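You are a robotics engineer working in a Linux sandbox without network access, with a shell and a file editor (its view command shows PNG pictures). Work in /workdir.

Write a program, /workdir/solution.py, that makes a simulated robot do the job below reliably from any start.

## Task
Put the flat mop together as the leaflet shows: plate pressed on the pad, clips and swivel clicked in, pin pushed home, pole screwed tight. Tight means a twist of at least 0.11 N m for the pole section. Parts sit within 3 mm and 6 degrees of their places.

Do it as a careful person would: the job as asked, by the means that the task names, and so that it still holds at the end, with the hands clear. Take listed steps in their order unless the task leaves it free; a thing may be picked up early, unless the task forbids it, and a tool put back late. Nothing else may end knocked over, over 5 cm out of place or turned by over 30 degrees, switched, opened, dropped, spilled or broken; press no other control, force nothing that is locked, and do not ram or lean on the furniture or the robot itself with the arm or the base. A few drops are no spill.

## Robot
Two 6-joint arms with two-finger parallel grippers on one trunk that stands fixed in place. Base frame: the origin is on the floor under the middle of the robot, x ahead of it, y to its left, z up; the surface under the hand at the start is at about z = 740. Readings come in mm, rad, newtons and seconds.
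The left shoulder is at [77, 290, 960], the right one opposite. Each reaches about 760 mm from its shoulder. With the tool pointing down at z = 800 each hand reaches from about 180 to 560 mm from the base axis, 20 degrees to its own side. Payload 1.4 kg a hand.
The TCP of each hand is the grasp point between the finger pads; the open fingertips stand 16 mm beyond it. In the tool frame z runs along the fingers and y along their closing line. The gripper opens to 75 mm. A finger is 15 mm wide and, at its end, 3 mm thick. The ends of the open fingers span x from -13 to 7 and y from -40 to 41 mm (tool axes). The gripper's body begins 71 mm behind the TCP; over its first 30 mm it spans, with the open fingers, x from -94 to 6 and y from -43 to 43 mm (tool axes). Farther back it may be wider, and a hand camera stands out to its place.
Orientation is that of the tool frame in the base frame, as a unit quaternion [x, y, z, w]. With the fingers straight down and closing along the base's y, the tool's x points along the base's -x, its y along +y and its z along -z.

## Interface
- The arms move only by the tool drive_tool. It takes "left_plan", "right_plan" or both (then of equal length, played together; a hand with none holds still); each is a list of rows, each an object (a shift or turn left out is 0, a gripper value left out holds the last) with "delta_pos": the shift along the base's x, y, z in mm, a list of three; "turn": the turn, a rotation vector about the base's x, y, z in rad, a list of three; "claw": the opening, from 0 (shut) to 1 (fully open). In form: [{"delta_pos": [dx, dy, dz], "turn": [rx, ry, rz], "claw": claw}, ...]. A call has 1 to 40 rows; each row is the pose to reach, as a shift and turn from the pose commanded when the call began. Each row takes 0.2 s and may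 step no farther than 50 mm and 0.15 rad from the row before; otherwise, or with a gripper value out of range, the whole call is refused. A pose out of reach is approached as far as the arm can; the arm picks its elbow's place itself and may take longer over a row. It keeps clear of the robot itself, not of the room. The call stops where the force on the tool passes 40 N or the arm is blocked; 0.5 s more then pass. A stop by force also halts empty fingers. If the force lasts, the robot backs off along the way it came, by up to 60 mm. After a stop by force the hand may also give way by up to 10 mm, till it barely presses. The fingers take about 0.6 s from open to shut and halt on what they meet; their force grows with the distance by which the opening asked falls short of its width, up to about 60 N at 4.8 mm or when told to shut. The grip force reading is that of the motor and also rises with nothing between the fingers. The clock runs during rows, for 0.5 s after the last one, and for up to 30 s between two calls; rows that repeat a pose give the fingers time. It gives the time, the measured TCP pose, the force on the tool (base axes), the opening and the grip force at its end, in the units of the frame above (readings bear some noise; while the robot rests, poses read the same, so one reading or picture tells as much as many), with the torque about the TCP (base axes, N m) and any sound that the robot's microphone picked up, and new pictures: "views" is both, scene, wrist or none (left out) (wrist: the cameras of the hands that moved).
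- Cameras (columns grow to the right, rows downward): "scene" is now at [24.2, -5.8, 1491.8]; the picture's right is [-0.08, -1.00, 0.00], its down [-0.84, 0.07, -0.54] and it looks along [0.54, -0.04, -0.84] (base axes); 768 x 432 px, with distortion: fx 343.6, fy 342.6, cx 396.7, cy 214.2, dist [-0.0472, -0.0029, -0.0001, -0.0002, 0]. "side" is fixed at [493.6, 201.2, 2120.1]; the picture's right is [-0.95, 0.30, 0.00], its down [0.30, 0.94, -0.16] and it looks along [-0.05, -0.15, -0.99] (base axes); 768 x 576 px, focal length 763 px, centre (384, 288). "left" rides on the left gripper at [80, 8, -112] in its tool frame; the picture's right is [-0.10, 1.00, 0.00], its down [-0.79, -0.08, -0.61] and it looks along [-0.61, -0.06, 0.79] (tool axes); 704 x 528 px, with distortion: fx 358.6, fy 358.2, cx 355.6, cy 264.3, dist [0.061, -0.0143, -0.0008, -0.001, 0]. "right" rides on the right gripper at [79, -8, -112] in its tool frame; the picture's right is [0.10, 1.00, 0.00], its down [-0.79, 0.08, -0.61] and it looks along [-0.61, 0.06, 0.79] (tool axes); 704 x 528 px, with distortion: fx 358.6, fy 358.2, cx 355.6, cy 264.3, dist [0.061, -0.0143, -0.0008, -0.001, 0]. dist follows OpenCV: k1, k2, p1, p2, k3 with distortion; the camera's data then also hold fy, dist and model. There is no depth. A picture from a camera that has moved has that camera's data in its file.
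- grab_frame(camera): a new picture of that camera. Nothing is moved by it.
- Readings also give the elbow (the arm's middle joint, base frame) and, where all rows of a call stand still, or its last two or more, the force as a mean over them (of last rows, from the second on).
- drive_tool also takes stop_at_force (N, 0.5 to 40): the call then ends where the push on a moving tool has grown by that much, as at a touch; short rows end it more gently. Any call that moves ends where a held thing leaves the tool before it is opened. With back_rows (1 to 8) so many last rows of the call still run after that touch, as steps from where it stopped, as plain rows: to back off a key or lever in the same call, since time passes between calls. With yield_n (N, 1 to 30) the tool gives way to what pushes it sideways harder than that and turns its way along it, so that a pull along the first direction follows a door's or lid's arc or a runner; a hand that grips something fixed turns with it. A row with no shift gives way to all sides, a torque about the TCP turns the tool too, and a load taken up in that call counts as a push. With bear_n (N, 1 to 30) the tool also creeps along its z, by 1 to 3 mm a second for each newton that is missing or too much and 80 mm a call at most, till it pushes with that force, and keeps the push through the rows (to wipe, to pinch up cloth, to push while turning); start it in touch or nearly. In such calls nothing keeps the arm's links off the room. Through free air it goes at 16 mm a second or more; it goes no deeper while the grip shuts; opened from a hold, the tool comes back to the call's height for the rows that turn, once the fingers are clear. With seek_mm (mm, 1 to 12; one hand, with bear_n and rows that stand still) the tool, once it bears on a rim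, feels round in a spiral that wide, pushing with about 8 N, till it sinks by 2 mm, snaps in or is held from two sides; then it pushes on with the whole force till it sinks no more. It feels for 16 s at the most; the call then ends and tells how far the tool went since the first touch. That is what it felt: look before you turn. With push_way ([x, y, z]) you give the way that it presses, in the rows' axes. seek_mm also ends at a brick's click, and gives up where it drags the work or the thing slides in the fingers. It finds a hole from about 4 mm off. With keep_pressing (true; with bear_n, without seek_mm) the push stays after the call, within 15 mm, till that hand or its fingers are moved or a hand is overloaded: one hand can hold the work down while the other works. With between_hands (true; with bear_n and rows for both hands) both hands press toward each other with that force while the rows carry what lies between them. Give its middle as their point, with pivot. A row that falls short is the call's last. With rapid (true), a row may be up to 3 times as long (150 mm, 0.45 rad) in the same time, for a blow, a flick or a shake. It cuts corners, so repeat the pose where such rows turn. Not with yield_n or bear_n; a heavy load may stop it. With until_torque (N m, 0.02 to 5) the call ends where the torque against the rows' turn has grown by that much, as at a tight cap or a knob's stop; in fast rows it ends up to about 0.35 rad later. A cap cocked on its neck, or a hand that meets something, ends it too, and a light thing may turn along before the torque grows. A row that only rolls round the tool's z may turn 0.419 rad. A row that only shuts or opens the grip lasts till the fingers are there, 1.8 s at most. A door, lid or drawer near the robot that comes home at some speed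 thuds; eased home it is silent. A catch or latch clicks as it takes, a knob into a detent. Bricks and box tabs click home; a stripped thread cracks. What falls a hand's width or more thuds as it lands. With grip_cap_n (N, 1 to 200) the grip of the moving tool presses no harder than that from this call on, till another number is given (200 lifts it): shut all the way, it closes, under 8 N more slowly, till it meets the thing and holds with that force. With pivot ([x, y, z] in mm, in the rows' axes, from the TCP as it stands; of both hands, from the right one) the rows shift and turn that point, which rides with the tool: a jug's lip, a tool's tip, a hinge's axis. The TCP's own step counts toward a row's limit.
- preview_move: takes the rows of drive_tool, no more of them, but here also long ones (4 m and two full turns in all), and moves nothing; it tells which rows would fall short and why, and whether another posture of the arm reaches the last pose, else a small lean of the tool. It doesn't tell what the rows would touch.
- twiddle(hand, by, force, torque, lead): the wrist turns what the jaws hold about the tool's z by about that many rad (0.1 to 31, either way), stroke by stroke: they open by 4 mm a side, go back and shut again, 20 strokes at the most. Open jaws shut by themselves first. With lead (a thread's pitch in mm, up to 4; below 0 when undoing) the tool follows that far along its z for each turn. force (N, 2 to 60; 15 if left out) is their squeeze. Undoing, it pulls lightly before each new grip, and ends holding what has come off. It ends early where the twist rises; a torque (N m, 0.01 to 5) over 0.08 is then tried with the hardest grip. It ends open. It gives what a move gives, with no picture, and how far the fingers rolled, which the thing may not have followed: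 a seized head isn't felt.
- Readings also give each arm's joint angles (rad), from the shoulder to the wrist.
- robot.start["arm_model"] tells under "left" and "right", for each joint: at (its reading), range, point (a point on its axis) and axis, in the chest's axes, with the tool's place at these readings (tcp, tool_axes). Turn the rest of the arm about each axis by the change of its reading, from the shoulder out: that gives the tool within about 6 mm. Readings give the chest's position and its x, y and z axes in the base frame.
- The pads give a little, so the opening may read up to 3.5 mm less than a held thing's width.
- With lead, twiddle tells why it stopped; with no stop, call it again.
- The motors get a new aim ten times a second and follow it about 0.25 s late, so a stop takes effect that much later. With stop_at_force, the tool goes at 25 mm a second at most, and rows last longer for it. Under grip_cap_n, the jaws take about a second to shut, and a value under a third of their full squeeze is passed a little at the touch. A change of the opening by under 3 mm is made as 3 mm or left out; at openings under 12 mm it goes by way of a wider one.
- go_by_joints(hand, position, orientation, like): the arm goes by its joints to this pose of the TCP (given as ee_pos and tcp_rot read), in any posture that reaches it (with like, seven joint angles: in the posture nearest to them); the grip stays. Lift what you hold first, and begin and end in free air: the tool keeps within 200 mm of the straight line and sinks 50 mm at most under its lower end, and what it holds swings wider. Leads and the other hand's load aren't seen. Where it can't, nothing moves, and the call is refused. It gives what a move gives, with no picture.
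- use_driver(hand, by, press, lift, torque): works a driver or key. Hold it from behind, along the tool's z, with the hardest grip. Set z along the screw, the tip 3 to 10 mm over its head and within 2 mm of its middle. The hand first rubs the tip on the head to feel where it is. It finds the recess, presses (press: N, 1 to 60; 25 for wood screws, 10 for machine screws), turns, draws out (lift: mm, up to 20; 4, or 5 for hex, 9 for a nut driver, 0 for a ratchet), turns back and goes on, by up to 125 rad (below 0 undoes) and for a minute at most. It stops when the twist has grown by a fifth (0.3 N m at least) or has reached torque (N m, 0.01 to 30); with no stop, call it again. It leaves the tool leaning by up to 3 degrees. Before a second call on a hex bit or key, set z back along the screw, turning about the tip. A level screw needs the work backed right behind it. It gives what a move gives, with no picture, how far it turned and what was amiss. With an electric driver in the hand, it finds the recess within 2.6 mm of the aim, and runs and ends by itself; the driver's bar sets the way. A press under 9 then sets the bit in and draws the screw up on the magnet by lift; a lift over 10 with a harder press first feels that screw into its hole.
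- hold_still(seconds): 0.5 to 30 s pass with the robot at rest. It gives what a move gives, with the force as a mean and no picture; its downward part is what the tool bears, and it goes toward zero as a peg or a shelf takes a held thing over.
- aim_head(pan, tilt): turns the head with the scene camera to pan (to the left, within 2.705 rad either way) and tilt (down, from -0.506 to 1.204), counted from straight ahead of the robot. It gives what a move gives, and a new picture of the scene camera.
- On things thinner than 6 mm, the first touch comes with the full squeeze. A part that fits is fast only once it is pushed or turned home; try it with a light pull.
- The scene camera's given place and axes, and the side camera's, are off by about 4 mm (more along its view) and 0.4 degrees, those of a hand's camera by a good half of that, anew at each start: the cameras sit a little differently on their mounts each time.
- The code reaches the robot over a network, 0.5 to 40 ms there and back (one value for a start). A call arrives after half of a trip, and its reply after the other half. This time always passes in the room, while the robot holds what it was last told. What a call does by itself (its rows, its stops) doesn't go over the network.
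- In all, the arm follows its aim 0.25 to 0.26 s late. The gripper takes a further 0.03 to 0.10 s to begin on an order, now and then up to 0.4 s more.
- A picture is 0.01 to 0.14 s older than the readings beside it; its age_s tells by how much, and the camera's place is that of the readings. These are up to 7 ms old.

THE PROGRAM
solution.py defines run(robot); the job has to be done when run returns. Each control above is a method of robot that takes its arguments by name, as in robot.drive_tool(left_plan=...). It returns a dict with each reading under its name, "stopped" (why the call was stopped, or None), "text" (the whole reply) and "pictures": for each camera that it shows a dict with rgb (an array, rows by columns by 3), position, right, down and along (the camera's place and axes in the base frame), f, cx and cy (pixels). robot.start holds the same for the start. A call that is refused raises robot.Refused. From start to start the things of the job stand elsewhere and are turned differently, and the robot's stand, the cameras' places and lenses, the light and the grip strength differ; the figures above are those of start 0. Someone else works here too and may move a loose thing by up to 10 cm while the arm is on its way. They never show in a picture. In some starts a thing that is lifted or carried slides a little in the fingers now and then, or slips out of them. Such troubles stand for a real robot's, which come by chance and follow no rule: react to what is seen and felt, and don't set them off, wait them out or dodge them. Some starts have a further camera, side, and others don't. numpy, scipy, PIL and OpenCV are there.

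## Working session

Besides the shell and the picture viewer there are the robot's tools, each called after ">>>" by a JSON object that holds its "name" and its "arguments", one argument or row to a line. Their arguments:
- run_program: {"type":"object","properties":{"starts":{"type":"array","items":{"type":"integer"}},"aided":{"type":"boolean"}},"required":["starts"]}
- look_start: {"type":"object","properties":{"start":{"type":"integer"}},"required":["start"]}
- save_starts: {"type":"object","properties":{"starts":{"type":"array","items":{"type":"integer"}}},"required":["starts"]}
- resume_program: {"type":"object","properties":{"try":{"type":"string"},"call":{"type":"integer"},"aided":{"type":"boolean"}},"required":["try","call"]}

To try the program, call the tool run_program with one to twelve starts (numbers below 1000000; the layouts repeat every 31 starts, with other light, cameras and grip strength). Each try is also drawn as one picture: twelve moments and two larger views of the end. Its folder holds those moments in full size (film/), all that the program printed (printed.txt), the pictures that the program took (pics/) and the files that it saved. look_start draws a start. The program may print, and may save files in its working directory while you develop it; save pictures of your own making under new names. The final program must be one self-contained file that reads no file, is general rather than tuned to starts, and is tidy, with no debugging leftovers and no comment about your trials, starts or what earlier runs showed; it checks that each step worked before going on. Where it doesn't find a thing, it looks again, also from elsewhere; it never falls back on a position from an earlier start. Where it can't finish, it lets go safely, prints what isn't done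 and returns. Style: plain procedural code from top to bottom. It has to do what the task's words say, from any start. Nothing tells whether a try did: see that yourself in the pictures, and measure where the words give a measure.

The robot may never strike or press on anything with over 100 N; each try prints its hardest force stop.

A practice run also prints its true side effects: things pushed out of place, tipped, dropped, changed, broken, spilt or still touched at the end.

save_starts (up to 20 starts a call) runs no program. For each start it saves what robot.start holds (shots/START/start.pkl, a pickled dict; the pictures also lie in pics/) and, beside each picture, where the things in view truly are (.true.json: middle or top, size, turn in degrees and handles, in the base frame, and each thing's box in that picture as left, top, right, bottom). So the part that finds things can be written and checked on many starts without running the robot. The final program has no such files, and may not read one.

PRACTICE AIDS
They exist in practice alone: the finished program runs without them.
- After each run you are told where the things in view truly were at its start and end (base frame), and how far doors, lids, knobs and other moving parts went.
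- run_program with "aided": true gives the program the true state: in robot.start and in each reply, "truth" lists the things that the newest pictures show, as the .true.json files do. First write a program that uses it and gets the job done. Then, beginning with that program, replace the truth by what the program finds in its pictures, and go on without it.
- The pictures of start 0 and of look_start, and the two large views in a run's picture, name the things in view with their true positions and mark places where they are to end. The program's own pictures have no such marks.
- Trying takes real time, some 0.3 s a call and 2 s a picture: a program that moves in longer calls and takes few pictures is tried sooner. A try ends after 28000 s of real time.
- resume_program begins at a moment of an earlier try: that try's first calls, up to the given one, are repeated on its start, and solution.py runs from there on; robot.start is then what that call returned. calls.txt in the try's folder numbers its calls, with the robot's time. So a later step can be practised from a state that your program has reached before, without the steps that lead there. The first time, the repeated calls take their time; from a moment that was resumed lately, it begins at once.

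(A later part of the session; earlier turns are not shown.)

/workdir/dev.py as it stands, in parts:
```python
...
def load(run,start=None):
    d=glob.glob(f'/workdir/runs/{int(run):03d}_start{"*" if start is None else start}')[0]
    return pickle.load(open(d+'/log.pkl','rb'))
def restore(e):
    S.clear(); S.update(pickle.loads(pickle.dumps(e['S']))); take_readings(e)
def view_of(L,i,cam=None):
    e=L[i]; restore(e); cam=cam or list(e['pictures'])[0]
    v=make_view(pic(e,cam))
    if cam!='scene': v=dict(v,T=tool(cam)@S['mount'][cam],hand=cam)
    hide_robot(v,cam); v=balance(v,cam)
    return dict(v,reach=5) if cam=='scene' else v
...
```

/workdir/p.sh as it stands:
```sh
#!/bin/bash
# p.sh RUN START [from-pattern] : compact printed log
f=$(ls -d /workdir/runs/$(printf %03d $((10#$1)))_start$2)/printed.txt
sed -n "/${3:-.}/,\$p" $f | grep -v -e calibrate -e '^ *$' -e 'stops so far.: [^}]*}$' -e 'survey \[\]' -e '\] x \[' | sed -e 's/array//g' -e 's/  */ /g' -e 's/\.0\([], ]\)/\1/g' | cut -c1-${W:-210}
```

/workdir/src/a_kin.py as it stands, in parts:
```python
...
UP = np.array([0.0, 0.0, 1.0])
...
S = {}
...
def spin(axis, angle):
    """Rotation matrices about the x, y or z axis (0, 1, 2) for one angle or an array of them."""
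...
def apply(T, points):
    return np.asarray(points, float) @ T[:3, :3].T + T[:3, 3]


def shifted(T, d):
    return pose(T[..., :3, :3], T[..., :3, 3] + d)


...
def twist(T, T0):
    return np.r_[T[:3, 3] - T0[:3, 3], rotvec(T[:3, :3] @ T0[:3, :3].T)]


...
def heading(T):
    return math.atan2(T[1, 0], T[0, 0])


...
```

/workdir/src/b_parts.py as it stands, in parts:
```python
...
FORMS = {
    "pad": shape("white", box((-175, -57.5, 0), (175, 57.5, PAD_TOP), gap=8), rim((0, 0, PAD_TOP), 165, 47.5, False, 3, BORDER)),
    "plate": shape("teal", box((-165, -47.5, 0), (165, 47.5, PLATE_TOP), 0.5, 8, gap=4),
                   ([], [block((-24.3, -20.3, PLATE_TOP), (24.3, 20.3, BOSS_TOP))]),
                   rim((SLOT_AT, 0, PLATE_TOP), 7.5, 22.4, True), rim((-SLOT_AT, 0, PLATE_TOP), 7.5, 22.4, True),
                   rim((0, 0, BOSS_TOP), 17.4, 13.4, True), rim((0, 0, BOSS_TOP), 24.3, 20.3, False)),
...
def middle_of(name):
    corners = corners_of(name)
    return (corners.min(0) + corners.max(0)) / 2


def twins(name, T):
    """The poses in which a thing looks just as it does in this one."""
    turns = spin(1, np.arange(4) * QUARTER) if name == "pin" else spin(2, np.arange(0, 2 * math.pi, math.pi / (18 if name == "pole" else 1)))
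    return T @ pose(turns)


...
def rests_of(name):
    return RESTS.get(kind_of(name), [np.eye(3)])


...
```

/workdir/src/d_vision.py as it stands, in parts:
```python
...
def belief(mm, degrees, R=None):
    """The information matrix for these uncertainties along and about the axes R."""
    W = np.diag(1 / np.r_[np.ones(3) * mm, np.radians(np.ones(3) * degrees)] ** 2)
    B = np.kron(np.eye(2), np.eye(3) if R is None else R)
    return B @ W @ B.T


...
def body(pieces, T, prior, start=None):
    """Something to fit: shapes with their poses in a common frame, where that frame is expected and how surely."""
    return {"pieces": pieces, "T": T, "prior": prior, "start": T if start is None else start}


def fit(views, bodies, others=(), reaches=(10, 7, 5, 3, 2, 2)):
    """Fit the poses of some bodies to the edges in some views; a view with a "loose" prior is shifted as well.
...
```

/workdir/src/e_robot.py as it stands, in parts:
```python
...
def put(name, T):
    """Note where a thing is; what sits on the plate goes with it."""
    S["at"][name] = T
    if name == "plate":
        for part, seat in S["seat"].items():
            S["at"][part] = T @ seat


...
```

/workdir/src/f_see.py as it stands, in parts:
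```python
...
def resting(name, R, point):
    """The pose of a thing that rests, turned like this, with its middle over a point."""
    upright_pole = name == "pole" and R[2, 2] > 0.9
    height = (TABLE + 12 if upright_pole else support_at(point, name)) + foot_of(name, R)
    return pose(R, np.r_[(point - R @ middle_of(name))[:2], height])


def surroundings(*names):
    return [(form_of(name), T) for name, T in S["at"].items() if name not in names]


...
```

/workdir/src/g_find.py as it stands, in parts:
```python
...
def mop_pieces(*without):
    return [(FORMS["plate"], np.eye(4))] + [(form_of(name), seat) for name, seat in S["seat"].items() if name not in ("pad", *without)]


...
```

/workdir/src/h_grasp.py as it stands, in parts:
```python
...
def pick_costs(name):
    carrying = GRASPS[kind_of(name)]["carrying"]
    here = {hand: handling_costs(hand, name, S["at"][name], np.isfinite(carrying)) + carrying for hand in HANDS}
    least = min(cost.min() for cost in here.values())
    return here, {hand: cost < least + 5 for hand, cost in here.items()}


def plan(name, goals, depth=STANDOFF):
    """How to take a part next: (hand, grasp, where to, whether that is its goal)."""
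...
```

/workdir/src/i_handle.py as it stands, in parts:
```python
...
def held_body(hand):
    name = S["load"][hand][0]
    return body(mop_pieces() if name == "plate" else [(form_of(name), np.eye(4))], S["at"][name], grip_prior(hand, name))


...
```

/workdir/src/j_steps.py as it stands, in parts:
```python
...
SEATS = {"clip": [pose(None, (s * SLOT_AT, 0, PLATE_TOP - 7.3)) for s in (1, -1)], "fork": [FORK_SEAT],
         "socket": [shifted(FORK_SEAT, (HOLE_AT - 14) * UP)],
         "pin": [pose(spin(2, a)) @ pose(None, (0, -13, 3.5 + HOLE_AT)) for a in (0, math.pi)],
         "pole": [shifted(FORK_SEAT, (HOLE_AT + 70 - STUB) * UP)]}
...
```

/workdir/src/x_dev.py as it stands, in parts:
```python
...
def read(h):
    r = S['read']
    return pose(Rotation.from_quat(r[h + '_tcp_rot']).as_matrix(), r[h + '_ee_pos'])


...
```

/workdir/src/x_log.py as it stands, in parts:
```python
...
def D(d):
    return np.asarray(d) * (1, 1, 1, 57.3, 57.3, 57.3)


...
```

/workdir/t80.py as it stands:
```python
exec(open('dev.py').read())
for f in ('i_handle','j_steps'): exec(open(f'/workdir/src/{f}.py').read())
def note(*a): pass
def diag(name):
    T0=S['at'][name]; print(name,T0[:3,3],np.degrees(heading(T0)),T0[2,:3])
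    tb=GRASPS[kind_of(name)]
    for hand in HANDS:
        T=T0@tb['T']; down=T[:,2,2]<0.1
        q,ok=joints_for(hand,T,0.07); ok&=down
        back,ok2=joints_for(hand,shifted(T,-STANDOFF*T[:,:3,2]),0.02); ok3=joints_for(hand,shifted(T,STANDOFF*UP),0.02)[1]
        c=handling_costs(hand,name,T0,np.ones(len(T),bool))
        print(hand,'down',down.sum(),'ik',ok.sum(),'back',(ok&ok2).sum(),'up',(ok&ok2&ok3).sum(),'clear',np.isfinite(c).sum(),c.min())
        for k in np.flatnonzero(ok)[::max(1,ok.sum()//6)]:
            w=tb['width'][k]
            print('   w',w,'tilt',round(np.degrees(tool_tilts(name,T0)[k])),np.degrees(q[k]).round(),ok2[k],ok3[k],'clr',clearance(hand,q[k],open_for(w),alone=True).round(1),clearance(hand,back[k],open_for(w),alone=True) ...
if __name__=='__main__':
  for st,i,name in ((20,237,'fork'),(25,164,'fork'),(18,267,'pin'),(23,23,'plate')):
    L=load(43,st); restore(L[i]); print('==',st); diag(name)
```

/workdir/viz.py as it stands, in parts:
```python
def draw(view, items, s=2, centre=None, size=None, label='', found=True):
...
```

>>> {"name": "run_program", "arguments": {
  "starts": [312,317],
  "aided": true
}}

```text
start 312: the program ran to its end; ended at 1379 s after 845 calls; force stops 0; side effects: none; picture: runs/048_start312/film.png
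truly, at the start (base frame, mm): mop pad middle [504.0, 46.0, 744.0], turned 103.0 degrees; mop plate middle [335.0, -13.0, 752.0], turned -89.0 degrees; pole socket middle [453.0, -73.0, 782.0], turned -118.0 degrees; hinge pin middle [349.0, -328.0, 748.0], turned 83.0 degrees; end clip middle [304.0, 447.0, 751.0], turned 69.0 degrees; end clip middle [559.0, 294.0, 751.0], turned 131.0 degrees; swivel fork middle [436.0, 327.0, 753.0], turned 167.0 degrees; pole section middle [449.0, -341.0, 885.0], turned -117.0 degrees; mop parts holder middle [467.0, -305.0, 758.0], turned -117.0 degrees; mop leaflet middle [735.0, 98.0, 873.0], turned -86.0 degrees
truly, at the end (base frame, mm): mop pad middle [419.0, 7.0, 744.0], turned 20.0 degrees; mop plate middle [418.0, 7.0, 761.0], turned -160.0 degrees; pole socket middle [419.0, 7.0, 819.0], turned 18.0 degrees; hinge pin middle [422.0, -2.0, 791.0], turned 20.0 degrees; end clip middle [545.0, 52.0, 764.0], turned 20.0 degrees; end clip middle [291.0, -39.0, 764.0], turned 20.0 degrees; swivel fork middle [418.0, 7.0, 778.0], turned 20.0 degrees; pole section middle [418.0, 7.0, 968.0], turned 3.0 degrees
                                                                                                                                                                                                                                                                                                                                                                                                                                                                                                                                                                                                                                                                                                                                                                                                                                                                                                                                                                                                                                                                                                                                                                                                                                                              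                                                                                                                                                                                                                                                                                                                                                                                                                                                                                                                                                                                                                                                                                                                                                                                                                                                                                                                                                                                                                                                                                                                                                                                                                                                                                        
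real time 1705 cpu 80 calls 846 pictures 198

start 317: the program ran to its end; ended at 1193 s after 766 calls; force stops 0; side effects: none; picture: runs/048_start317/film.png
truly, at the start (base frame, mm): mop pad middle [523.0, 58.0, 744.0], turned -83.0 degrees; mop plate middle [334.0, 76.0, 752.0], turned -90.0 degrees; pole socket middle [617.0, -258.0, 782.0], turned 143.0 degrees; hinge pin middle [350.0, -240.0, 748.0], turned 124.0 degrees; end clip middle [348.0, 302.0, 751.0], turned -155.0 degrees; end clip middle [484.0, 413.0, 751.0], turned 116.0 degrees; swivel fork middle [462.0, 308.0, 753.0], turned -179.0 degrees; pole section middle [499.0, -265.0, 885.0], turned -68.0 degrees; mop parts holder middle [484.0, -228.0, 758.0], turned -68.0 degrees
truly, at the end (base frame, mm): mop pad middle [432.0, 14.0, 744.0], turned -165.0 degrees; mop plate middle [432.0, 14.0, 761.0], turned -165.0 degrees; pole socket middle [432.0, 14.0, 819.0], turned -167.0 degrees; hinge pin middle [434.0, 5.0, 791.0], turned 15.0 degrees; end clip middle [562.0, 50.0, 764.0], turned -165.0 degrees; end clip middle [302.0, -21.0, 764.0], turned 15.0 degrees; swivel fork middle [432.0, 14.0, 778.0], turned -165.0 degrees; pole section middle [432.0, 14.0, 968.0], turned 15.0 degrees
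                                                                                                                                                                                                                                                                                                                                                                                                                                                                                                                                                                                                                                                                                                                                                                                                                                                                                                                                                                                                                                                                                                                                                                                                                                                                                                                                                                                                                                                                                                                                                                                                                                                                                                                                                                                                                                                                                                                                                                                                                                                                                                                                                                                                                                                                                                                                                                                                                                                                                                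                                                      
real time 1575 cpu 67 calls 767 pictures 165
```

```bash
cd /workdir && W=170 ./p.sh 048 312 | awk -F'[[ ]' '$2<260' | grep "STEP\|TROUBLE\|\] pad\|survey\|look round\|hangs\|fringe\|plan" | head -40; echo ---; W=170 ./p.sh 048 317 | grep -A14 "STEP socket" | head -30
```

```text
[0 t=0] STEP things found
[4 t=6] survey {'leaflet': [733, 104], 'plate': [337, -11], 'pad': [504, 50], 'holder': [469, -299], 'pole': [446, -333], 'socket': [453, -70], 'pin': [356, -324], 'fork'
[17 t=40] STEP plate pressed on the pad
[24 t=49] TROUBLE the socket can't be moved aside 
[30 t=60] look round {'leaflet': 0.93, 'plate': 0.83, 'pad': 0.75, 'holder': 0.59, 'pole': 0.58, 'socket': 0.68, 'pin': 0.66, 'fork': 0.77, 'clip1': 0.79, 'clip2': 0.77} 
[30 t=60] STEP plate pressed on the pad
[56 t=122] plan plate left final 48.6 tilts [10. 10.] [490.64 56.04 749. ]
[74 t=160] pad 3 0.91 0.26 91 [ 0.98 0.18 36.26 -0.13 -0.51 -0.19] <pad [504, 46, 744] 103 0> <plate [504, 46, 797] -78 0>
[74 t=160] TROUBLE the plate or the pad isn't where it should be 
[90 t=189] look round {'leaflet': 0.93, 'plate': 0.8, 'pad': 0.8, 'holder': 0.59, 'pole': 0.59, 'socket': 0.61, 'pin': 0.62, 'fork': 0.74, 'clip1': 0.78, 'clip2': 0.76} {
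[90 t=189] STEP plate pressed on the pad
[96 t=199] plan plate left final 40.6 tilts [25. 25.] [519.73 -4.29 749. ]
[113 t=228] pad 3 0.91 0.27 77 [12.3 2.58 23.98 0.2 1.95 0.38] <pad [504, 46, 744] 103 0> <plate [530, -15, 794] -77 0>
[113 t=228] TROUBLE the plate or the pad isn't where it should be 
[129 t=258] look round {'leaflet': 0.93, 'plate': 0.81, 'pad': 0.79, 'holder': 0.56, 'pole': 0.6, 'socket': 0.61, 'pin': 0.68, 'fork': 0.77, 'clip1': 0.77, 'clip2': 0.78}
[129 t=258] STEP plate pressed on the pad
[137 t=287] plan plate left final 40.6 tilts [10. 10.] [491.57 54.15 749. ]
[155 t=326] pad 3 0.89 0.95 139 [-0.07 -1.36 33.61 0.5 -0.25 0.15] <pad [504, 46, 744] 103 0> <plate [503, 44, 794] -77 0>
[183 t=368] pad 3 0.84 0 1 [-3.37 -0.41 29.88 0.18 0.55 -0.04] <pad [500, 46, 774] 102 1> <plate [500, 45, 790] -78 1>
[183 t=368] hangs 0.65 253 [-1.45 3.94 -0.47 -0.22 0.17 0.08]
[196 t=393] fringe 2 0.54 221 [ 0.31 0.19 -9.02 0. 0. 0.12] <pad [399, 53, 744] 53 0> <plate [399, 53, 761] -127 0>
[196 t=393] STEP first clip clicked in
[200 t=398] plan clip1 left final 26 tilts [10.19 10. ] [462.27 172.38 752.7 ]
[208 t=411] TROUBLE the left arm didn't get to its place 
[214 t=420] look round {'leaflet': 0.93, 'holder': 0.59, 'pole': 0.59, 'socket': 0.6, 'pin': 0.63, 'fork': 0.76, 'clip1': 0.78, 'clip2': 0.75} {'clip1', 'pad'}
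[214 t=420] STEP first clip clicked in
[222 t=439] plan clip1 left final 26 tilts [0.51 0. ] [461.84 172.07 752.7 ]
[253 t=491] STEP second clip clicked in
[257 t=496] plan clip2 left final 26 tilts [4.82 5. ] [303.62 -49.21 752.7 ]
---
[282 t=485] STEP socket set in the fork
[287 t=500] spot socket (0.84, 106, 0.87, ([ 5.18, -4.51, -1.23, -0.58, -0.29, -2.12]))
[287 t=500] plan socket right final 29 tilts [39.73 40. ] [434.46 15.52 777.5 ]
[289 t=508] spot socket (0.84, 123, 9, ([-2.2 , 3.39, -0.09, 0.8 , -0.02, 0.58]))
[291 t=512] spot socket (0.66, 81, 9, ([-0.03, 0.23, 0.03, -0.16, 0.15, -0.34]))
[292 t=515] at grasp [-0.14 0.44 0.92 -0.07 -0.05 -0.04]
[295 t=518] load socket 0.78 64 [-0.44 0.08 1.64 0.08 -1.55 0.06]
[295 t=518] route 826 10 60 3
[297 t=524] load socket 0.8 65 [ 0.39 -0.1 -1.59 0.18 0.65 0.1 ]
[300 t=528] seat socket 0.81 0.69 [ 1.8 0. 35.17 -0.43 -0.24 -0.41] <plate [435, 13, 761] -161 0> <socket [433, 13, 855] -161 2>
[301 t=532] stroke 0 [-0.98 -1.22 30.34]
[302 t=536] stroke 1 [-1.66 -0.52 28.29]
[303 t=540] stroke 2 [-0.1 -0.19 29.93]
[304 t=543] went on [ 0.49 0.77 19.02]
[305 t=543] seat socket 0.8 0.69 [-0.72 -0.38 19.55 0.35 0.32 -0.55] <plate [435, 13, 761] -161 0> <socket [435, 15, 839] -160 2>
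```

```bash
cd /workdir && mkdir -p v && python3 - <<'EOF'
import cv2, numpy as np
def sheet(d, names, out, w=470):
    ims=[cv2.imread(f'{d}/pics/{n}.png') for n in names]
    ims=[cv2.putText(cv2.resize(i,(w,int(w*.75))),n,(5,20),0,.6,(0,255,255),2) for i,n in zip(ims,names)]
    while len(ims)%3: ims.append(ims[0]*0)
    cv2.imwrite(out,np.vstack([np.hstack(ims[k:k+3]) for k in range(0,len(ims),3)]))
sheet('runs/047_start312','090_left 092_right 095_right 192_left 194_right 196_right 235_left 238_right 240_right'.split(),'v/a.png')
sheet('runs/047_start317','240_right 243_right 245_right 249_right 260_right 263_right'.split(),'v/b.png')
EOF
```

```text
(no output)
```

View /workdir/v/a.png

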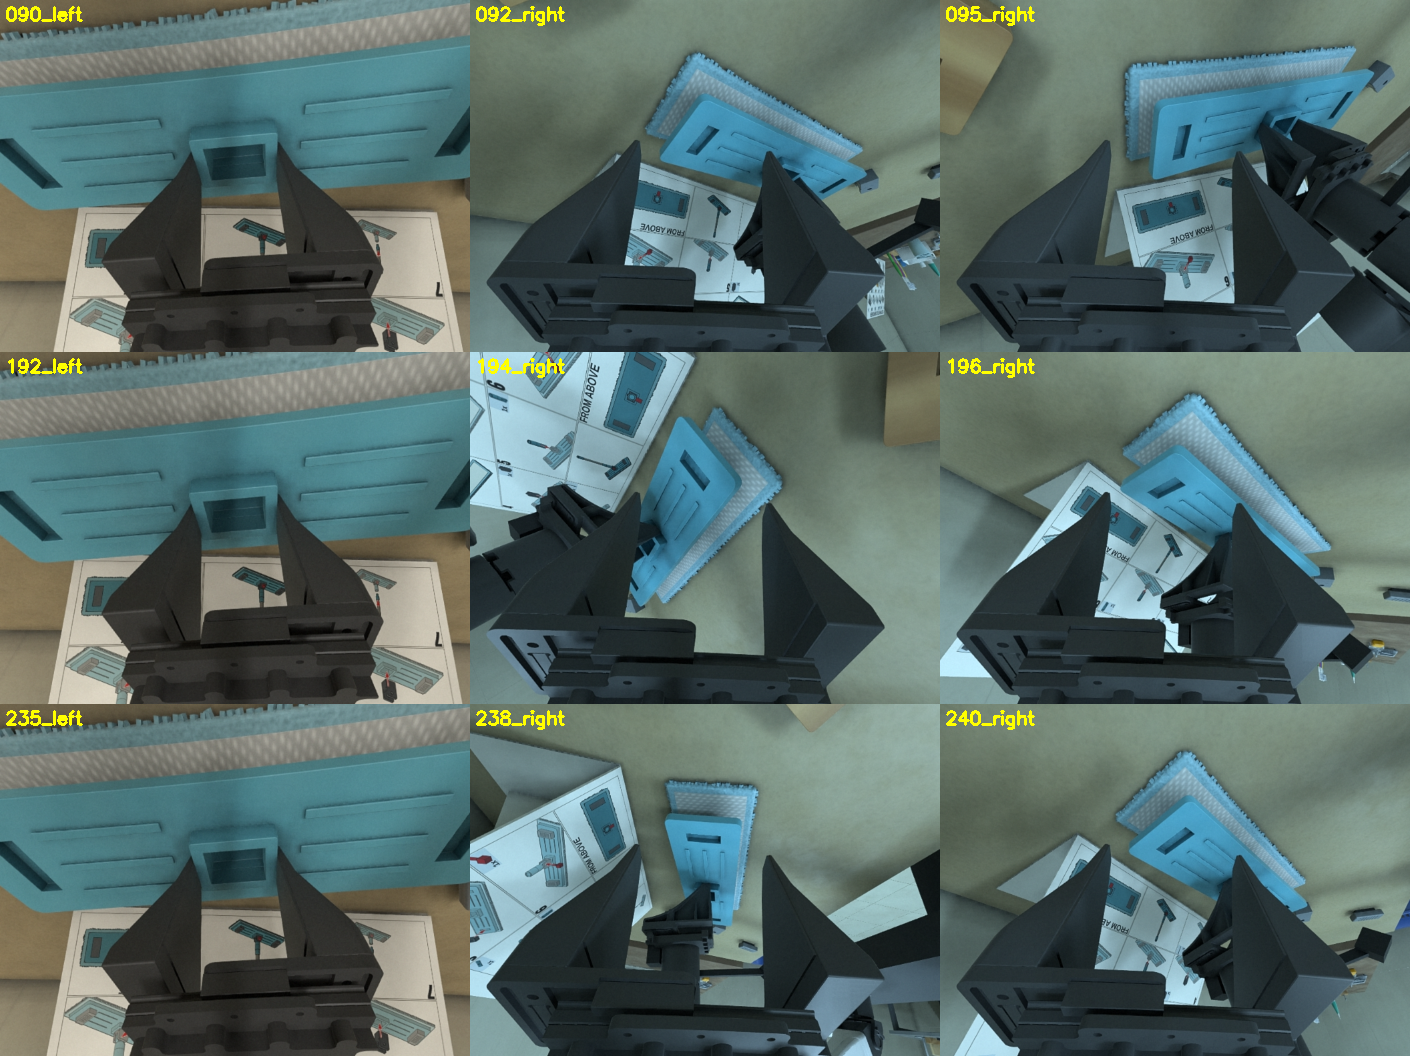

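View /workdir/v/b.png

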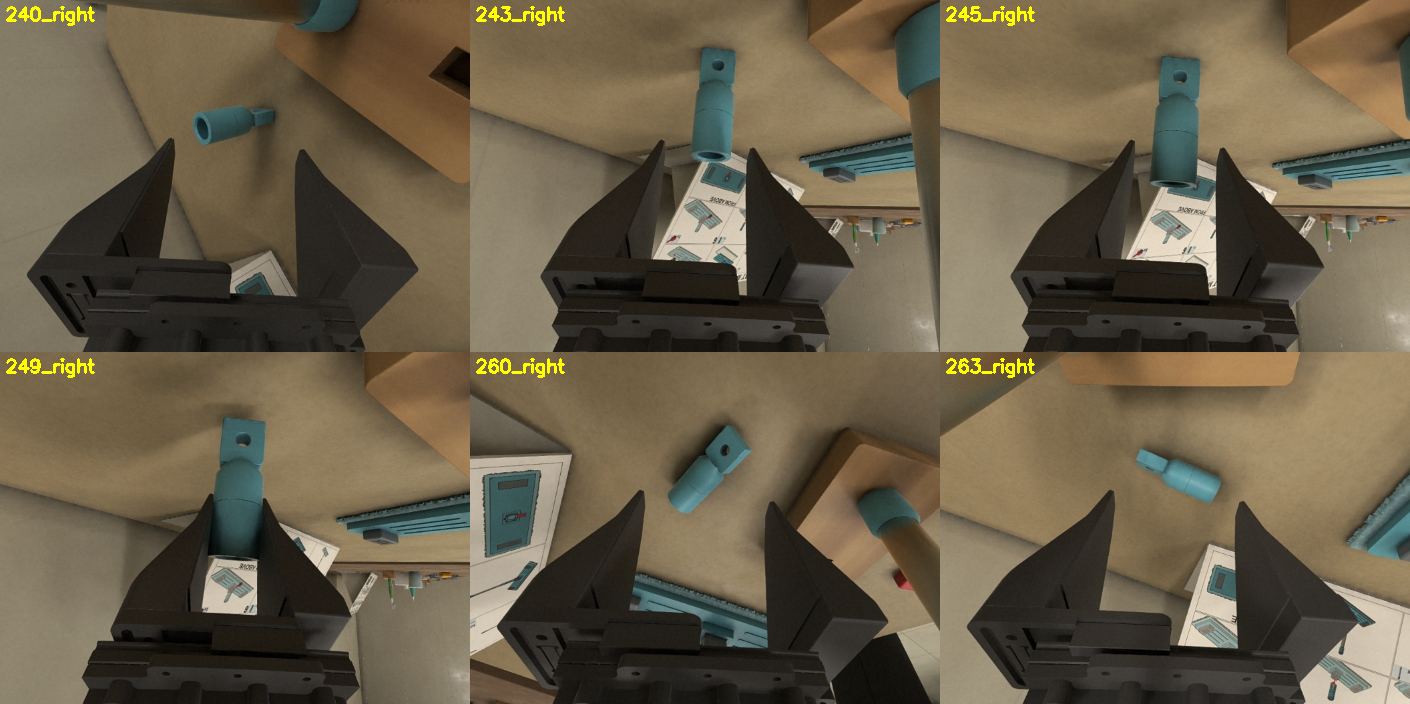

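```bash
cd /workdir && cat dev.py | head -40; grep -n "pad\|FRINGE" src/b_parts.py; sed -n '/^def fit(/,/^def fit_one/p' src/d_vision.py; W=170 ./p.sh 048 312 | awk -F'[[ ]' '$2<160' | grep "spot pad"; sed -n 218,232p runs/047_start317/calls.txt | tr '\n' ';'
```

```text
import time, sys
import sys,pickle,glob
for f in ('a_kin','b_shapes','b_parts','c_plan','d_vision','e_robot','f_see','g_find','h_grasp','x_dog','x_log'):
    exec(open(f'/workdir/src/{f}.py').read())
from lg import pic,crop
from mont import mont
exec(open('/workdir/viz.py').read())
def load(run,start=None):
    d=glob.glob(f'/workdir/runs/{int(run):03d}_start{"*" if start is None else start}')[0]
    return pickle.load(open(d+'/log.pkl','rb'))
def restore(e):
    S.clear(); S.update(pickle.loads(pickle.dumps(e['S']))); take_readings(e)
def view_of(L,i,cam=None):
    e=L[i]; restore(e); cam=cam or list(e['pictures'])[0]
    v=make_view(pic(e,cam))
    if cam!='scene': v=dict(v,T=tool(cam)@S['mount'][cam],hand=cam)
    hide_robot(v,cam); v=balance(v,cam)
    return dict(v,reach=5) if cam=='scene' else v
def note(*a): print(*a)
def rectify(v,T,z,x0,x1,y0,y1,s=4,grid=10):
    xs,ys=np.meshgrid(np.arange(x0,x1,1/s),np.arange(y1,y0,-1/s))
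    uv=project(v,apply(T,np.column_stack([xs.ravel(),ys.ravel(),np.full(xs.size,z)]))).reshape(*xs.shape,2).astype(np.float32)
    im=np.clip(cv2.remap(v['rgb'],uv,None,cv2.INTER_CUBIC)[:,:,::-1]*1.2,0,255).astype(np.uint8).copy()
    for x in np.arange(math.ceil(x0/grid)*grid,x1,grid):
        for y in np.arange(math.ceil(y0/grid)*grid,y1,grid): cv2.circle(im,(round((x-x0)*s),round((y1-y)*s)),1,(0,0,255),-1)
    return im
def show(L,i,names,s=2,size=(230,200),label=None,after=True):
    v=view_of(L,i); at=L[i+1]['S']['at'] if after and i+1<len(L) else S['at']
    c=project(v,apply(at[names[0]],middle_of(names[0]))[None])[0]
    c=np.clip(c,np.array(size)/2,np.array(v['free'].shape[::-1])-np.array(size)/2)
    return draw(v,[(form_of(n),at[n]) for n in names],s,c,size,label or str(i))
7:    "pad": shape("white", box((-175, -57.5, 0), (175, 57.5, PAD_TOP), gap=8), rim((0, 0, PAD_TOP), 165, 47.5, False, 3, BORDER)),
29:FRINGE = shape("teal", box((-177.3, -59.8, 0), (177.3, 59.8, 5), 0.5, 8, gap=3))
def fit(views, bodies, others=(), reaches=(10, 7, 5, 3, 2, 2)):
    """Fit the poses of some bodies to the edges in some views; a view with a "loose" prior is shifted as well.

    Gives for each body its pose, the share and number of its edge samples that were met, that number less a part of those missed,
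    and what the views tell about the pose.
    """
    origin, count = pose(None, bodies[0]["T"][:3, 3]), len(bodies)
    expected, poses = [b["T"] for b in bodies] + [origin] * len(views), [b["start"] for b in bodies] + [origin] * len(views)
    prior = block_diag(*[b["prior"] for b in bodies], *[view.get("loose", belief(0.01, 0.001)) for view in views])
    for reach in reaches:
        J, offset, quality, owner = [np.zeros((0, len(prior)))], [np.zeros(0)], [np.zeros(0)], [np.zeros(0)]
        placed = [(k, form, poses[k] @ seat) for k, b in enumerate(bodies) for form, seat in b["pieces"]]
        for j, view in enumerate(views, count):
            view = dict(view, T=poses[j] @ inv(origin) @ view["T"])
            for k, form, T in placed:
                X, uv, normal, kind, _ = visible_edges(view, form, T, list(others) + [p[1:] for p in placed if p[2] is not T])
                if len(X):
                    o, w = find_edges(view, form["colour"], uv, normal, kind, min(reach, view.get("reach", 99)))
                    rows = np.zeros((len(X), len(prior)))
                    rows[:, 6 * k:6 * k + 6] = edge_jacobian(view, X, normal, poses[k][:3, 3])
                    rows[:, 6 * j:6 * j + 6] = -edge_jacobian(view, X, normal, poses[j][:3, 3])
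                    J, offset, quality, owner = J + [rows], offset + [o], quality + [w], owner + [np.full(len(X), k)]
        J, offset, quality, owner = np.vstack(J), np.concatenate(offset), np.concatenate(quality), np.concatenate(owner)
        away, d = np.concatenate([twist(T, T0) for T, T0 in zip(poses, expected)]), np.zeros(len(prior))
        for scale in np.geomspace(0.6 * reach, max(0.5, 0.15 * reach), 5):
            w = quality / (1 + ((offset - J @ d) / scale) ** 2) ** 2 / max(1.0, 0.3 * reach) ** 2
            H = J.T @ (J * w[:, None])
            d = np.linalg.solve(H + prior, J.T @ (w * offset) - prior @ away)
        poses = [nudged(T, d[6 * k:6 * k + 6]) for k, T in enumerate(poses)]
    for view, T in zip(views, poses[count:]):
        view["T"] = T @ inv(origin) @ view["T"] if "loose" in view else view["T"]
    pixels_per_mm = np.linalg.norm(J.reshape(len(J), len(poses), 6)[:, :count, :3], axis=(1, 2))
    good = quality * np.exp(-0.5 * ((offset - J @ d) / np.maximum(0.8, 0.35 * pixels_per_mm)) ** 2)
    return [{"T": poses[k], "score": good[owner == k].sum() / max(12, (owner == k).sum()), "count": good[owner == k].sum(),
             "evidence": (1.4 * good[owner == k] - 0.4).sum(), "info": H[6 * k:6 * k + 6, 6 * k:6 * k + 6]} for k in range(count)]


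def fit_one(view, form, T, prior, others=(), reaches=(10, 7, 5, 3, 2, 2), start=None):
[53 t=112] spot pad (0.98, 222, 9, ([-13.64, 6.51, -2.24, 0.05, 0.49, 1.08]))
[94 t=197] spot pad (0.67, 151, 0.32, ([ 29.08, -60.33, 10.83, -0.17, -2.65, 0.63]))
[134 t=276] spot pad (0.98, 262, 9, ([-12.84, 4.54, -0.26, -0.32, 0.2 , 1.39]))
218 368.0 s drive_tool;219 369.7 s drive_tool;220 374.6 s drive_tool;221 375.3 s go_by_joints;222 375.3 s grab_frame;223 383.3 s drive_tool;224 383.3 s grab_frame;225 392.2 s drive_tool;226 393.0 s drive_tool;227 393.0 s grab_frame;228 395.6 s drive_tool;229 395.6 s grab_frame;230 404.8 s drive_tool;231 410.5 s drive_tool;232 410.5 s grab_frame;
```

```bash
cd /workdir && sed -n '/^def handling_costs/,/^def by_relay/p' src/h_grasp.py; sed -n '/^def plan(/,$p' src/h_grasp.py; sed -n '/^def route(/,/^def straight/p' src/c_plan.py; ls runs/047_start317; ls runs/047_start317/film
```

```text
def handling_costs(hand, name, place, among):
    return grasp_costs(hand, name, place, among) + np.maximum(0, tool_tilts(name, place) - 0.5) * (name != "pole")


def relay_places(name, rests):
    """Places where a part may be set down for a while, with their costs."""
    if name == "plate":
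        places, cost = plate_places(np.arange(0, 2 * math.pi, math.pi / 6),
                                    lambda points: np.abs(points[:, 0] - 380) / 100 + S["rng"].uniform(0, 8, len(points)))
        T = level(S["at"]["plate"], plate_height())
        near = np.array([nudged(T, d) for d in S["rng"].uniform((-70, -70, 0, 0, 0, -0.4), (70, 70, 0, 0, 0, 0.4), (600, 6))])
        near_cost = mop_room_cost(near, ("plate",)) + np.abs(near[:, 0, 3] - 380) / 50
        return [*zip(places[:60], cost), *((near[k], near_cost[k]) for k in np.argsort(near_cost)[:25] if np.isfinite(near_cost[k]))]
    turns = [spin(2, yaw) @ R for R in rests for yaw in np.arange(0, 2 * math.pi, math.pi / (2 if name == "socket" and R[2, 2] > 0.9 else 6))]
    return [(resting(name, R, point), cost + np.linalg.norm(point - S["at"][name][:3, 3]) / 400) for point, cost in free_spots(name) for R in turns]


def by_relay(name, onward, rests, wanted):
def plan(name, goals, depth=STANDOFF):
    """How to take a part next: (hand, grasp, where to, whether that is its goal)."""
    (here, good), at_goal = pick_costs(name), goal_costs(name, goals, depth)
    ideal = min(cost.min() for cost, _ in at_goal.values())
    if not np.isfinite(ideal):
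        raise Trouble(f"the place of the {kind_of(name)} is out of reach")
    direct = best = cheapest(here, at_goal)
    standing, onward = [spin(0, QUARTER * (name == "pole"))], at_goal
    lying = [T[:3, :3] for R in rests_of(name) if abs(R[2, 2]) < 0.1 and name not in ("pin", "pole") for T in twins(name, pose(R))]
    levels = [standing, lying or standing, [S["at"][name][:3, :3]]] if name != "plate" else [standing]
    first = min(cost.min() for cost in here.values()) + RELAY + (12 if name == "plate" else 1)
    for last, rests, bad in zip([None, *levels], levels, (first, 12, 25)):
        if best[0] > ideal + bad and any(wanted.any() for wanted in good.values()):
            if last:
                further = by_relay(name, onward, last, dict.fromkeys(HANDS, np.ones(len(here["left"]), bool)))
                onward = {hand: (np.minimum(onward[hand][0], further[hand][0]), None) for hand in HANDS}
            best = min(best, cheapest(here, by_relay(name, onward, rests, good)), key=lambda choice: choice[0])
    if not np.isfinite(best[0]):
        raise Trouble(f"the {kind_of(name)} can't be taken as it lies")
    return *best[1:], best is direct
def route(hand, goal, opening):
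    """Joint readings along a clear way to a posture: up, across and down again. A load stays low and over the table."""
    start, load = S["q"][hand], S["load"][hand]

    def room(q, floor=TABLE):
        return clearance(hand, q, opening, load, floor=floor)

    def rise(q, height):
        T, least = tool_at(hand, q), min(6.0, room(q)[0]) - 1.5
        local = np.vstack([hand_balls(hand, opening)] + ([load_balls(*load)] if load else []))
        missing = height - (apply(T, local[:, :3])[:, 2] - local[:, 3]).min()
        for way in (UP, -T[:3, 2], unit(UP + 0.5 * EX), unit(UP - 0.5 * T[:3, 2] * (1, 1, 0))):
            up = straight(hand, T, shifted(T, way * max(missing, 0) / max(way[2], 0.5)))
            if up is not None and room(up).min() > least:
                return up
        return q[None]

    direct = link(hand, start, goal)
    if np.linalg.norm(tool_at(hand, direct)[:, :3, 3] - tool_at(hand, goal)[:3, 3], axis=1).max() < 90:
        gap = room(direct)
        if gap.min() > min(10.0, gap[0] - 1, gap[-1] - 1):
            return direct
    ways = [(CRUISE + 14, 22, 100, 40), (CRUISE + 14, 10, 60, 120), (CRUISE + 70, 10, 40, 120), (TABLE, 10, 0, 150), (TABLE, 6, -500, 250)]
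    if load:
        ways = [(height, 15, 100, tries) for tries in (0, 40) for height in (TABLE + 45, CRUISE + 5, CRUISE + 40)] + ways[1:]
    for height, margin, inside, tries in ways:
        up, down, floor = rise(start, height), rise(goal, height)[::-1], max(TABLE, min(height, CRUISE + 14) - 26)
        ends = np.array([up[-1], down[0]])
        spare, tips = room(ends, floor), tool_at(hand, ends)[:, :3, 3]

        def free(q):
            from_ends = np.linalg.norm(q[:, None] - ends, axis=2)
            wrist, T = chain(hand, q)[3] - arm_base(hand), tool_at(hand, q)
            ahead = wrist[:, 0] * np.cos(q[:, 0]) - SIDE[hand] * wrist[:, 1] * np.sin(q[:, 0])
            ok = (room(q, floor) > np.minimum(margin, (np.minimum(spare, margin) - 1 + 25 * from_ends).min(1))) & (ahead > 70) & (wrist[:, 2] < 420)
            if load and inside > -500:
                ok &= (table_margin(T[:, :3, 3]) > min(inside, table_margin(tips).min() - 10)) & (T[:, 2, 3] < tips[:, 2].max() + 170 - inside)
            return ok

        corners = connect(hand, ends[0], ends[1], free, tries) if spare.min() > -3 or floor == TABLE else None
        if corners:
            note('route', height, margin, inside, len(corners)) if load else None
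            return np.vstack([up] + [link(hand, p, r) for p, r in zip(corners, corners[1:])] + [down])
    raise Trouble(f"no clear way for the {hand} arm")
calls.txt
film
film.png
pics
printed.txt
solution.py
00_0s.png
01_29s.png
02_57s.png
03_97s.png
04_146s.png
05_187s.png
06_272s.png
07_336s.png
08_420s.png
09_513s.png
10_541s.png
11_601s.png
```

```bash
cd /workdir && sed -n 210,221p runs/047_start317/calls.txt | tr '\n' ';'; echo; cat > t92.py <<'EOF'
exec(open('t80.py').read().split("if __name__")[0])
def note(*a): print(*a)
def truly(*a): return ''
L=load(48,312)
idx=[i for i in range(60,75) if L[i]['pictures']]
print([(i,list(L[i]['pictures'])) for i in idx])
views=[]
for i in idx[-3:]:
    v=view_of(L,i)
    if v['hand']=='right':
        v=dict(v,loose=belief(5,1.2)); fit([v],[body(mop_pieces(),S['at']['plate'],belief(0.1,0.01))],surroundings('plate'),(24,16,10,7,5)); v=dict(v,loose=belief(4,0.6))
    views.append(v)
views=views[-1:]+views[:-1]
lying=S['at']['pad']; print(lying[:3,3], np.degrees(heading(lying)))
vs=[dict(v) for v in views]
pad=body([(FORMS["pad"], np.eye(4))], lying, belief((4, 4, 1.5), (0.3, 0.3, 1.5)))
pl,pd=fit(vs,[held_body('left'),pad],surroundings('plate','pad'),(16,12,9,7,5,3,2,2))
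print(pl['score'],pd['score'],pd['count'],D(twist(pd['T'],lying)))
ims=[draw(v,[(FORMS['pad'],pd['T']),(FORMS['plate'],pl['T'])],1,(352,200),(704,400),'') for v in vs]
for dx in (-10,-5,0,5,10):
  for dz in (0,):
    vs=[dict(v) for v in views]
    pl,pd=fit(vs,[held_body('left'),dict(pad,start=shifted(lying,dx*lying[:3,1]+dz*UP))],surroundings('plate','pad'),(16,12,9,7,5,3,2,2))
    print(dx,dz,round(pl['score'],2),round(pd['score'],2),round(pd['count']),D(twist(pd['T'],lying)))
cv2.imwrite('v/a.png',np.vstack([np.hstack(ims[:2]),np.hstack([ims[2],ims[2]*0])]))
EOF
timeout 200 python3 t92.py 2>&1 | tail -12
cat > t93.py <<'EOF'
exec(open('t80.py').read().split("if __name__")[0])
L=load(48,317); restore(L[287])
print([R[2] for R in rests_of('socket')])
off=apply(S['at']['socket'],middle_of('socket'))-(617,-258,782); print('frame off',off)
for yaw in np.radians(np.arange(0,360,45)):
  for R in [R for R in rests_of('socket') if abs(R[2,2])<.3][:1]:
    put('socket',resting('socket',spin(2,yaw)@R,np.array([608,-186,754.])+off))
    here,good=pick_costs('socket')
    t=time.time()
    try: r=plan('socket',[S['at']['plate']@T for T in twins('socket',SEATS['socket'][0])],56); r=(r[0],r[2][:3,3].round(),r[2][2,:3].round(1),r[3])
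    except Trouble as e: r=e
    print('axis',S['at']['socket'][:2,2].round(2),{h:(np.isfinite(c).sum(),c.min().round(1)) for h,c in here.items()},r,round(time.time()-t,1))
EOF
timeout 280 python3 t93.py 2>&1 | tail -12; sed -n '/^def grasp_costs/,/^def goal_costs/p' src/h_grasp.py
```

```text
210 357.4 s grab_frame;211 360.8 s drive_tool;212 362.1 s drive_tool;213 363.4 s drive_tool;214 363.5 s grab_frame;215 365.7 s drive_tool;216 365.7 s preview_move;217 366.8 s drive_tool;218 368.0 s drive_tool;219 369.7 s drive_tool;220 374.6 s drive_tool;221 375.3 s go_by_joints;
[(61, ['left']), (65, ['left']), (67, ['left']), (69, ['left']), (71, ['right']), (73, ['right']), (74, ['left'])]
[490.64  56.04 737.32] 103.55515015239735
0.9061156267079622 0.2561759891588765 89.14924422728903 [-1.6  -0.6  -0.09 -0.   -0.01  0.37]
-10 0 0.91 0.26 89 [-1.61 -0.56 -0.09 -0.   -0.01  0.37]
-5 0 0.91 0.26 89 [-1.61 -0.58 -0.08 -0.   -0.    0.37]
0 0 0.91 0.26 89 [-1.6  -0.6  -0.09 -0.   -0.01  0.37]
5 0 0.91 0.26 89 [-1.6  -0.6  -0.09 -0.   -0.    0.37]
10 0 0.91 0.26 89 [-1.6  -0.61 -0.08 -0.   -0.    0.37]
[array([0., 0., 1.]), array([0., 1., 0.]), array([-1.,  0.,  0.])]
frame off [-1.64  3.63 -0.01]
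axis [ 0. -1.] {'left': (0, inf), 'right': (0, inf)} the socket can't be taken as it lies 0.3
axis [ 0.71 -0.71] {'left': (0, inf), 'right': (5, 0.6)} ('right', array([ 390., -378.,  754.]), array([0., 1., 0.]), False) 8.8
axis [ 1. -0.] {'left': (0, inf), 'right': (2, 0.3)} ('right', array([ 390., -378.,  754.]), array([0., 1., 0.]), False) 8.7
axis [0.71 0.71] {'left': (0, inf), 'right': (0, inf)} the socket can't be taken as it lies 0.3
axis [0. 1.] {'left': (0, inf), 'right': (0, inf)} the socket can't be taken as it lies 0.4
axis [-0.71  0.71] {'left': (0, inf), 'right': (10, 0.6)} ('right', array([434.,  16., 778.]), array([0., 0., 1.]), True) 0.4
axis [-1.  0.] {'left': (0, inf), 'right': (4, 0.1)} ('right', array([434.,  16., 778.]), array([0., 0., 1.]), True) 0.4
axis [-0.71 -0.71] {'left': (0, inf), 'right': (0, inf)} the socket can't be taken as it lies 0.4
def grasp_costs(hand, name, place, among, depth=None):
    """What it costs to have these grasps on a part at this place (inf where they can't be had or left).

    With a depth, the place is a seat that the part is pushed into from so far.
    """
    table, cost = GRASPS[kind_of(name)], np.full(len(GRASPS[kind_of(name)]["T"]), np.inf)
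    way = way_in(name, place) if depth else -UP
    index = np.flatnonzero(among)
    T = place @ table["T"][index]
    index, T = index[T[:, 2, 2] < 0.1], T[T[:, 2, 2] < 0.1]
    q, ok = joints_for(hand, T, 0.07)
    index, T, q = index[ok], T[ok], q[ok]
    back, ok = joints_for(hand, shifted(T, -STANDOFF * T[:, :3, 2]), 0.02)
    ok &= joints_for(hand, shifted(T, -(depth or STANDOFF) * way), 0.02)[1]
    before, floor = dict(S["at"]), floor_under(name, place)
    put(name, place)
    for width in np.unique(table["width"][index[ok]]):
        some = np.flatnonzero(ok & (table["width"][index] == width))
        for postures, opening, skip in ((q, open_for(width), ()), (q, width, (name,)), ((2 * q + back) / 3, open_for(width), ()),
                                        (back, open_for(width), ())):
            if len(some):
                some = some[clearance(hand, postures[some], opening, None, skip, floor, OTHER[hand] not in S["busy"]) > 1.0]
        margin = np.minimum(q[some] - Q_LOW, Q_HIGH - q[some])
        cost[index[some]] = 2 * np.exp(-margin / 0.15).sum(1) + 12 * np.maximum(0, 1.2 - q[some, 2]) ** 2 + 0.1 * np.abs(q[some, 5])
        cost[index[some]] += 3.0 * behind_shelf(hand, shifted(T[some], -STANDOFF * T[some, :3, 2]), place[:3, 3])
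        if depth and kind_of(name) == "clip" and len(some):
            cost[index[some]] += np.maximum(0, 3 - clearance(hand, q[some], width, None, (name,), floor, True))
        if depth and name not in ("socket", "pole"):
            cost[index[some]] += 1.2 * np.maximum(0, softness(hand, q[some], way) - 3.2)
        if depth and name == "pole":
            cost[index[some]] += np.maximum(0, 2.1 - stroke_of(hand, T[some], place[:3, 3])) * 4
    S["at"] = before
    return cost


def orbit(T, point, angles):
    """Tool poses turned clockwise, as seen from above, about the upright line through a point."""
    return pose(None, point) @ pose(spin(2, -np.asarray(angles))) @ pose(None, -point) @ T[..., None, :, :]


def stroke_of(hand, T, point):
    """How far the tool can go clockwise round a point from these poses."""
    return 0.1 * np.cumprod(joints_for(hand, orbit(T, point, np.arange(0.1, 3.0, 0.1)), 0.1)[1], -1).sum(-1)


def way_in(name, place):
    return place[:3, 1] if name == "pin" else -UP


def tool_tilts(name, place):
    return np.arccos(np.clip(-(place @ GRASPS[kind_of(name)]["T"])[:, 2, 2], -1, 1))


def goal_costs(name, goals, depth):
```

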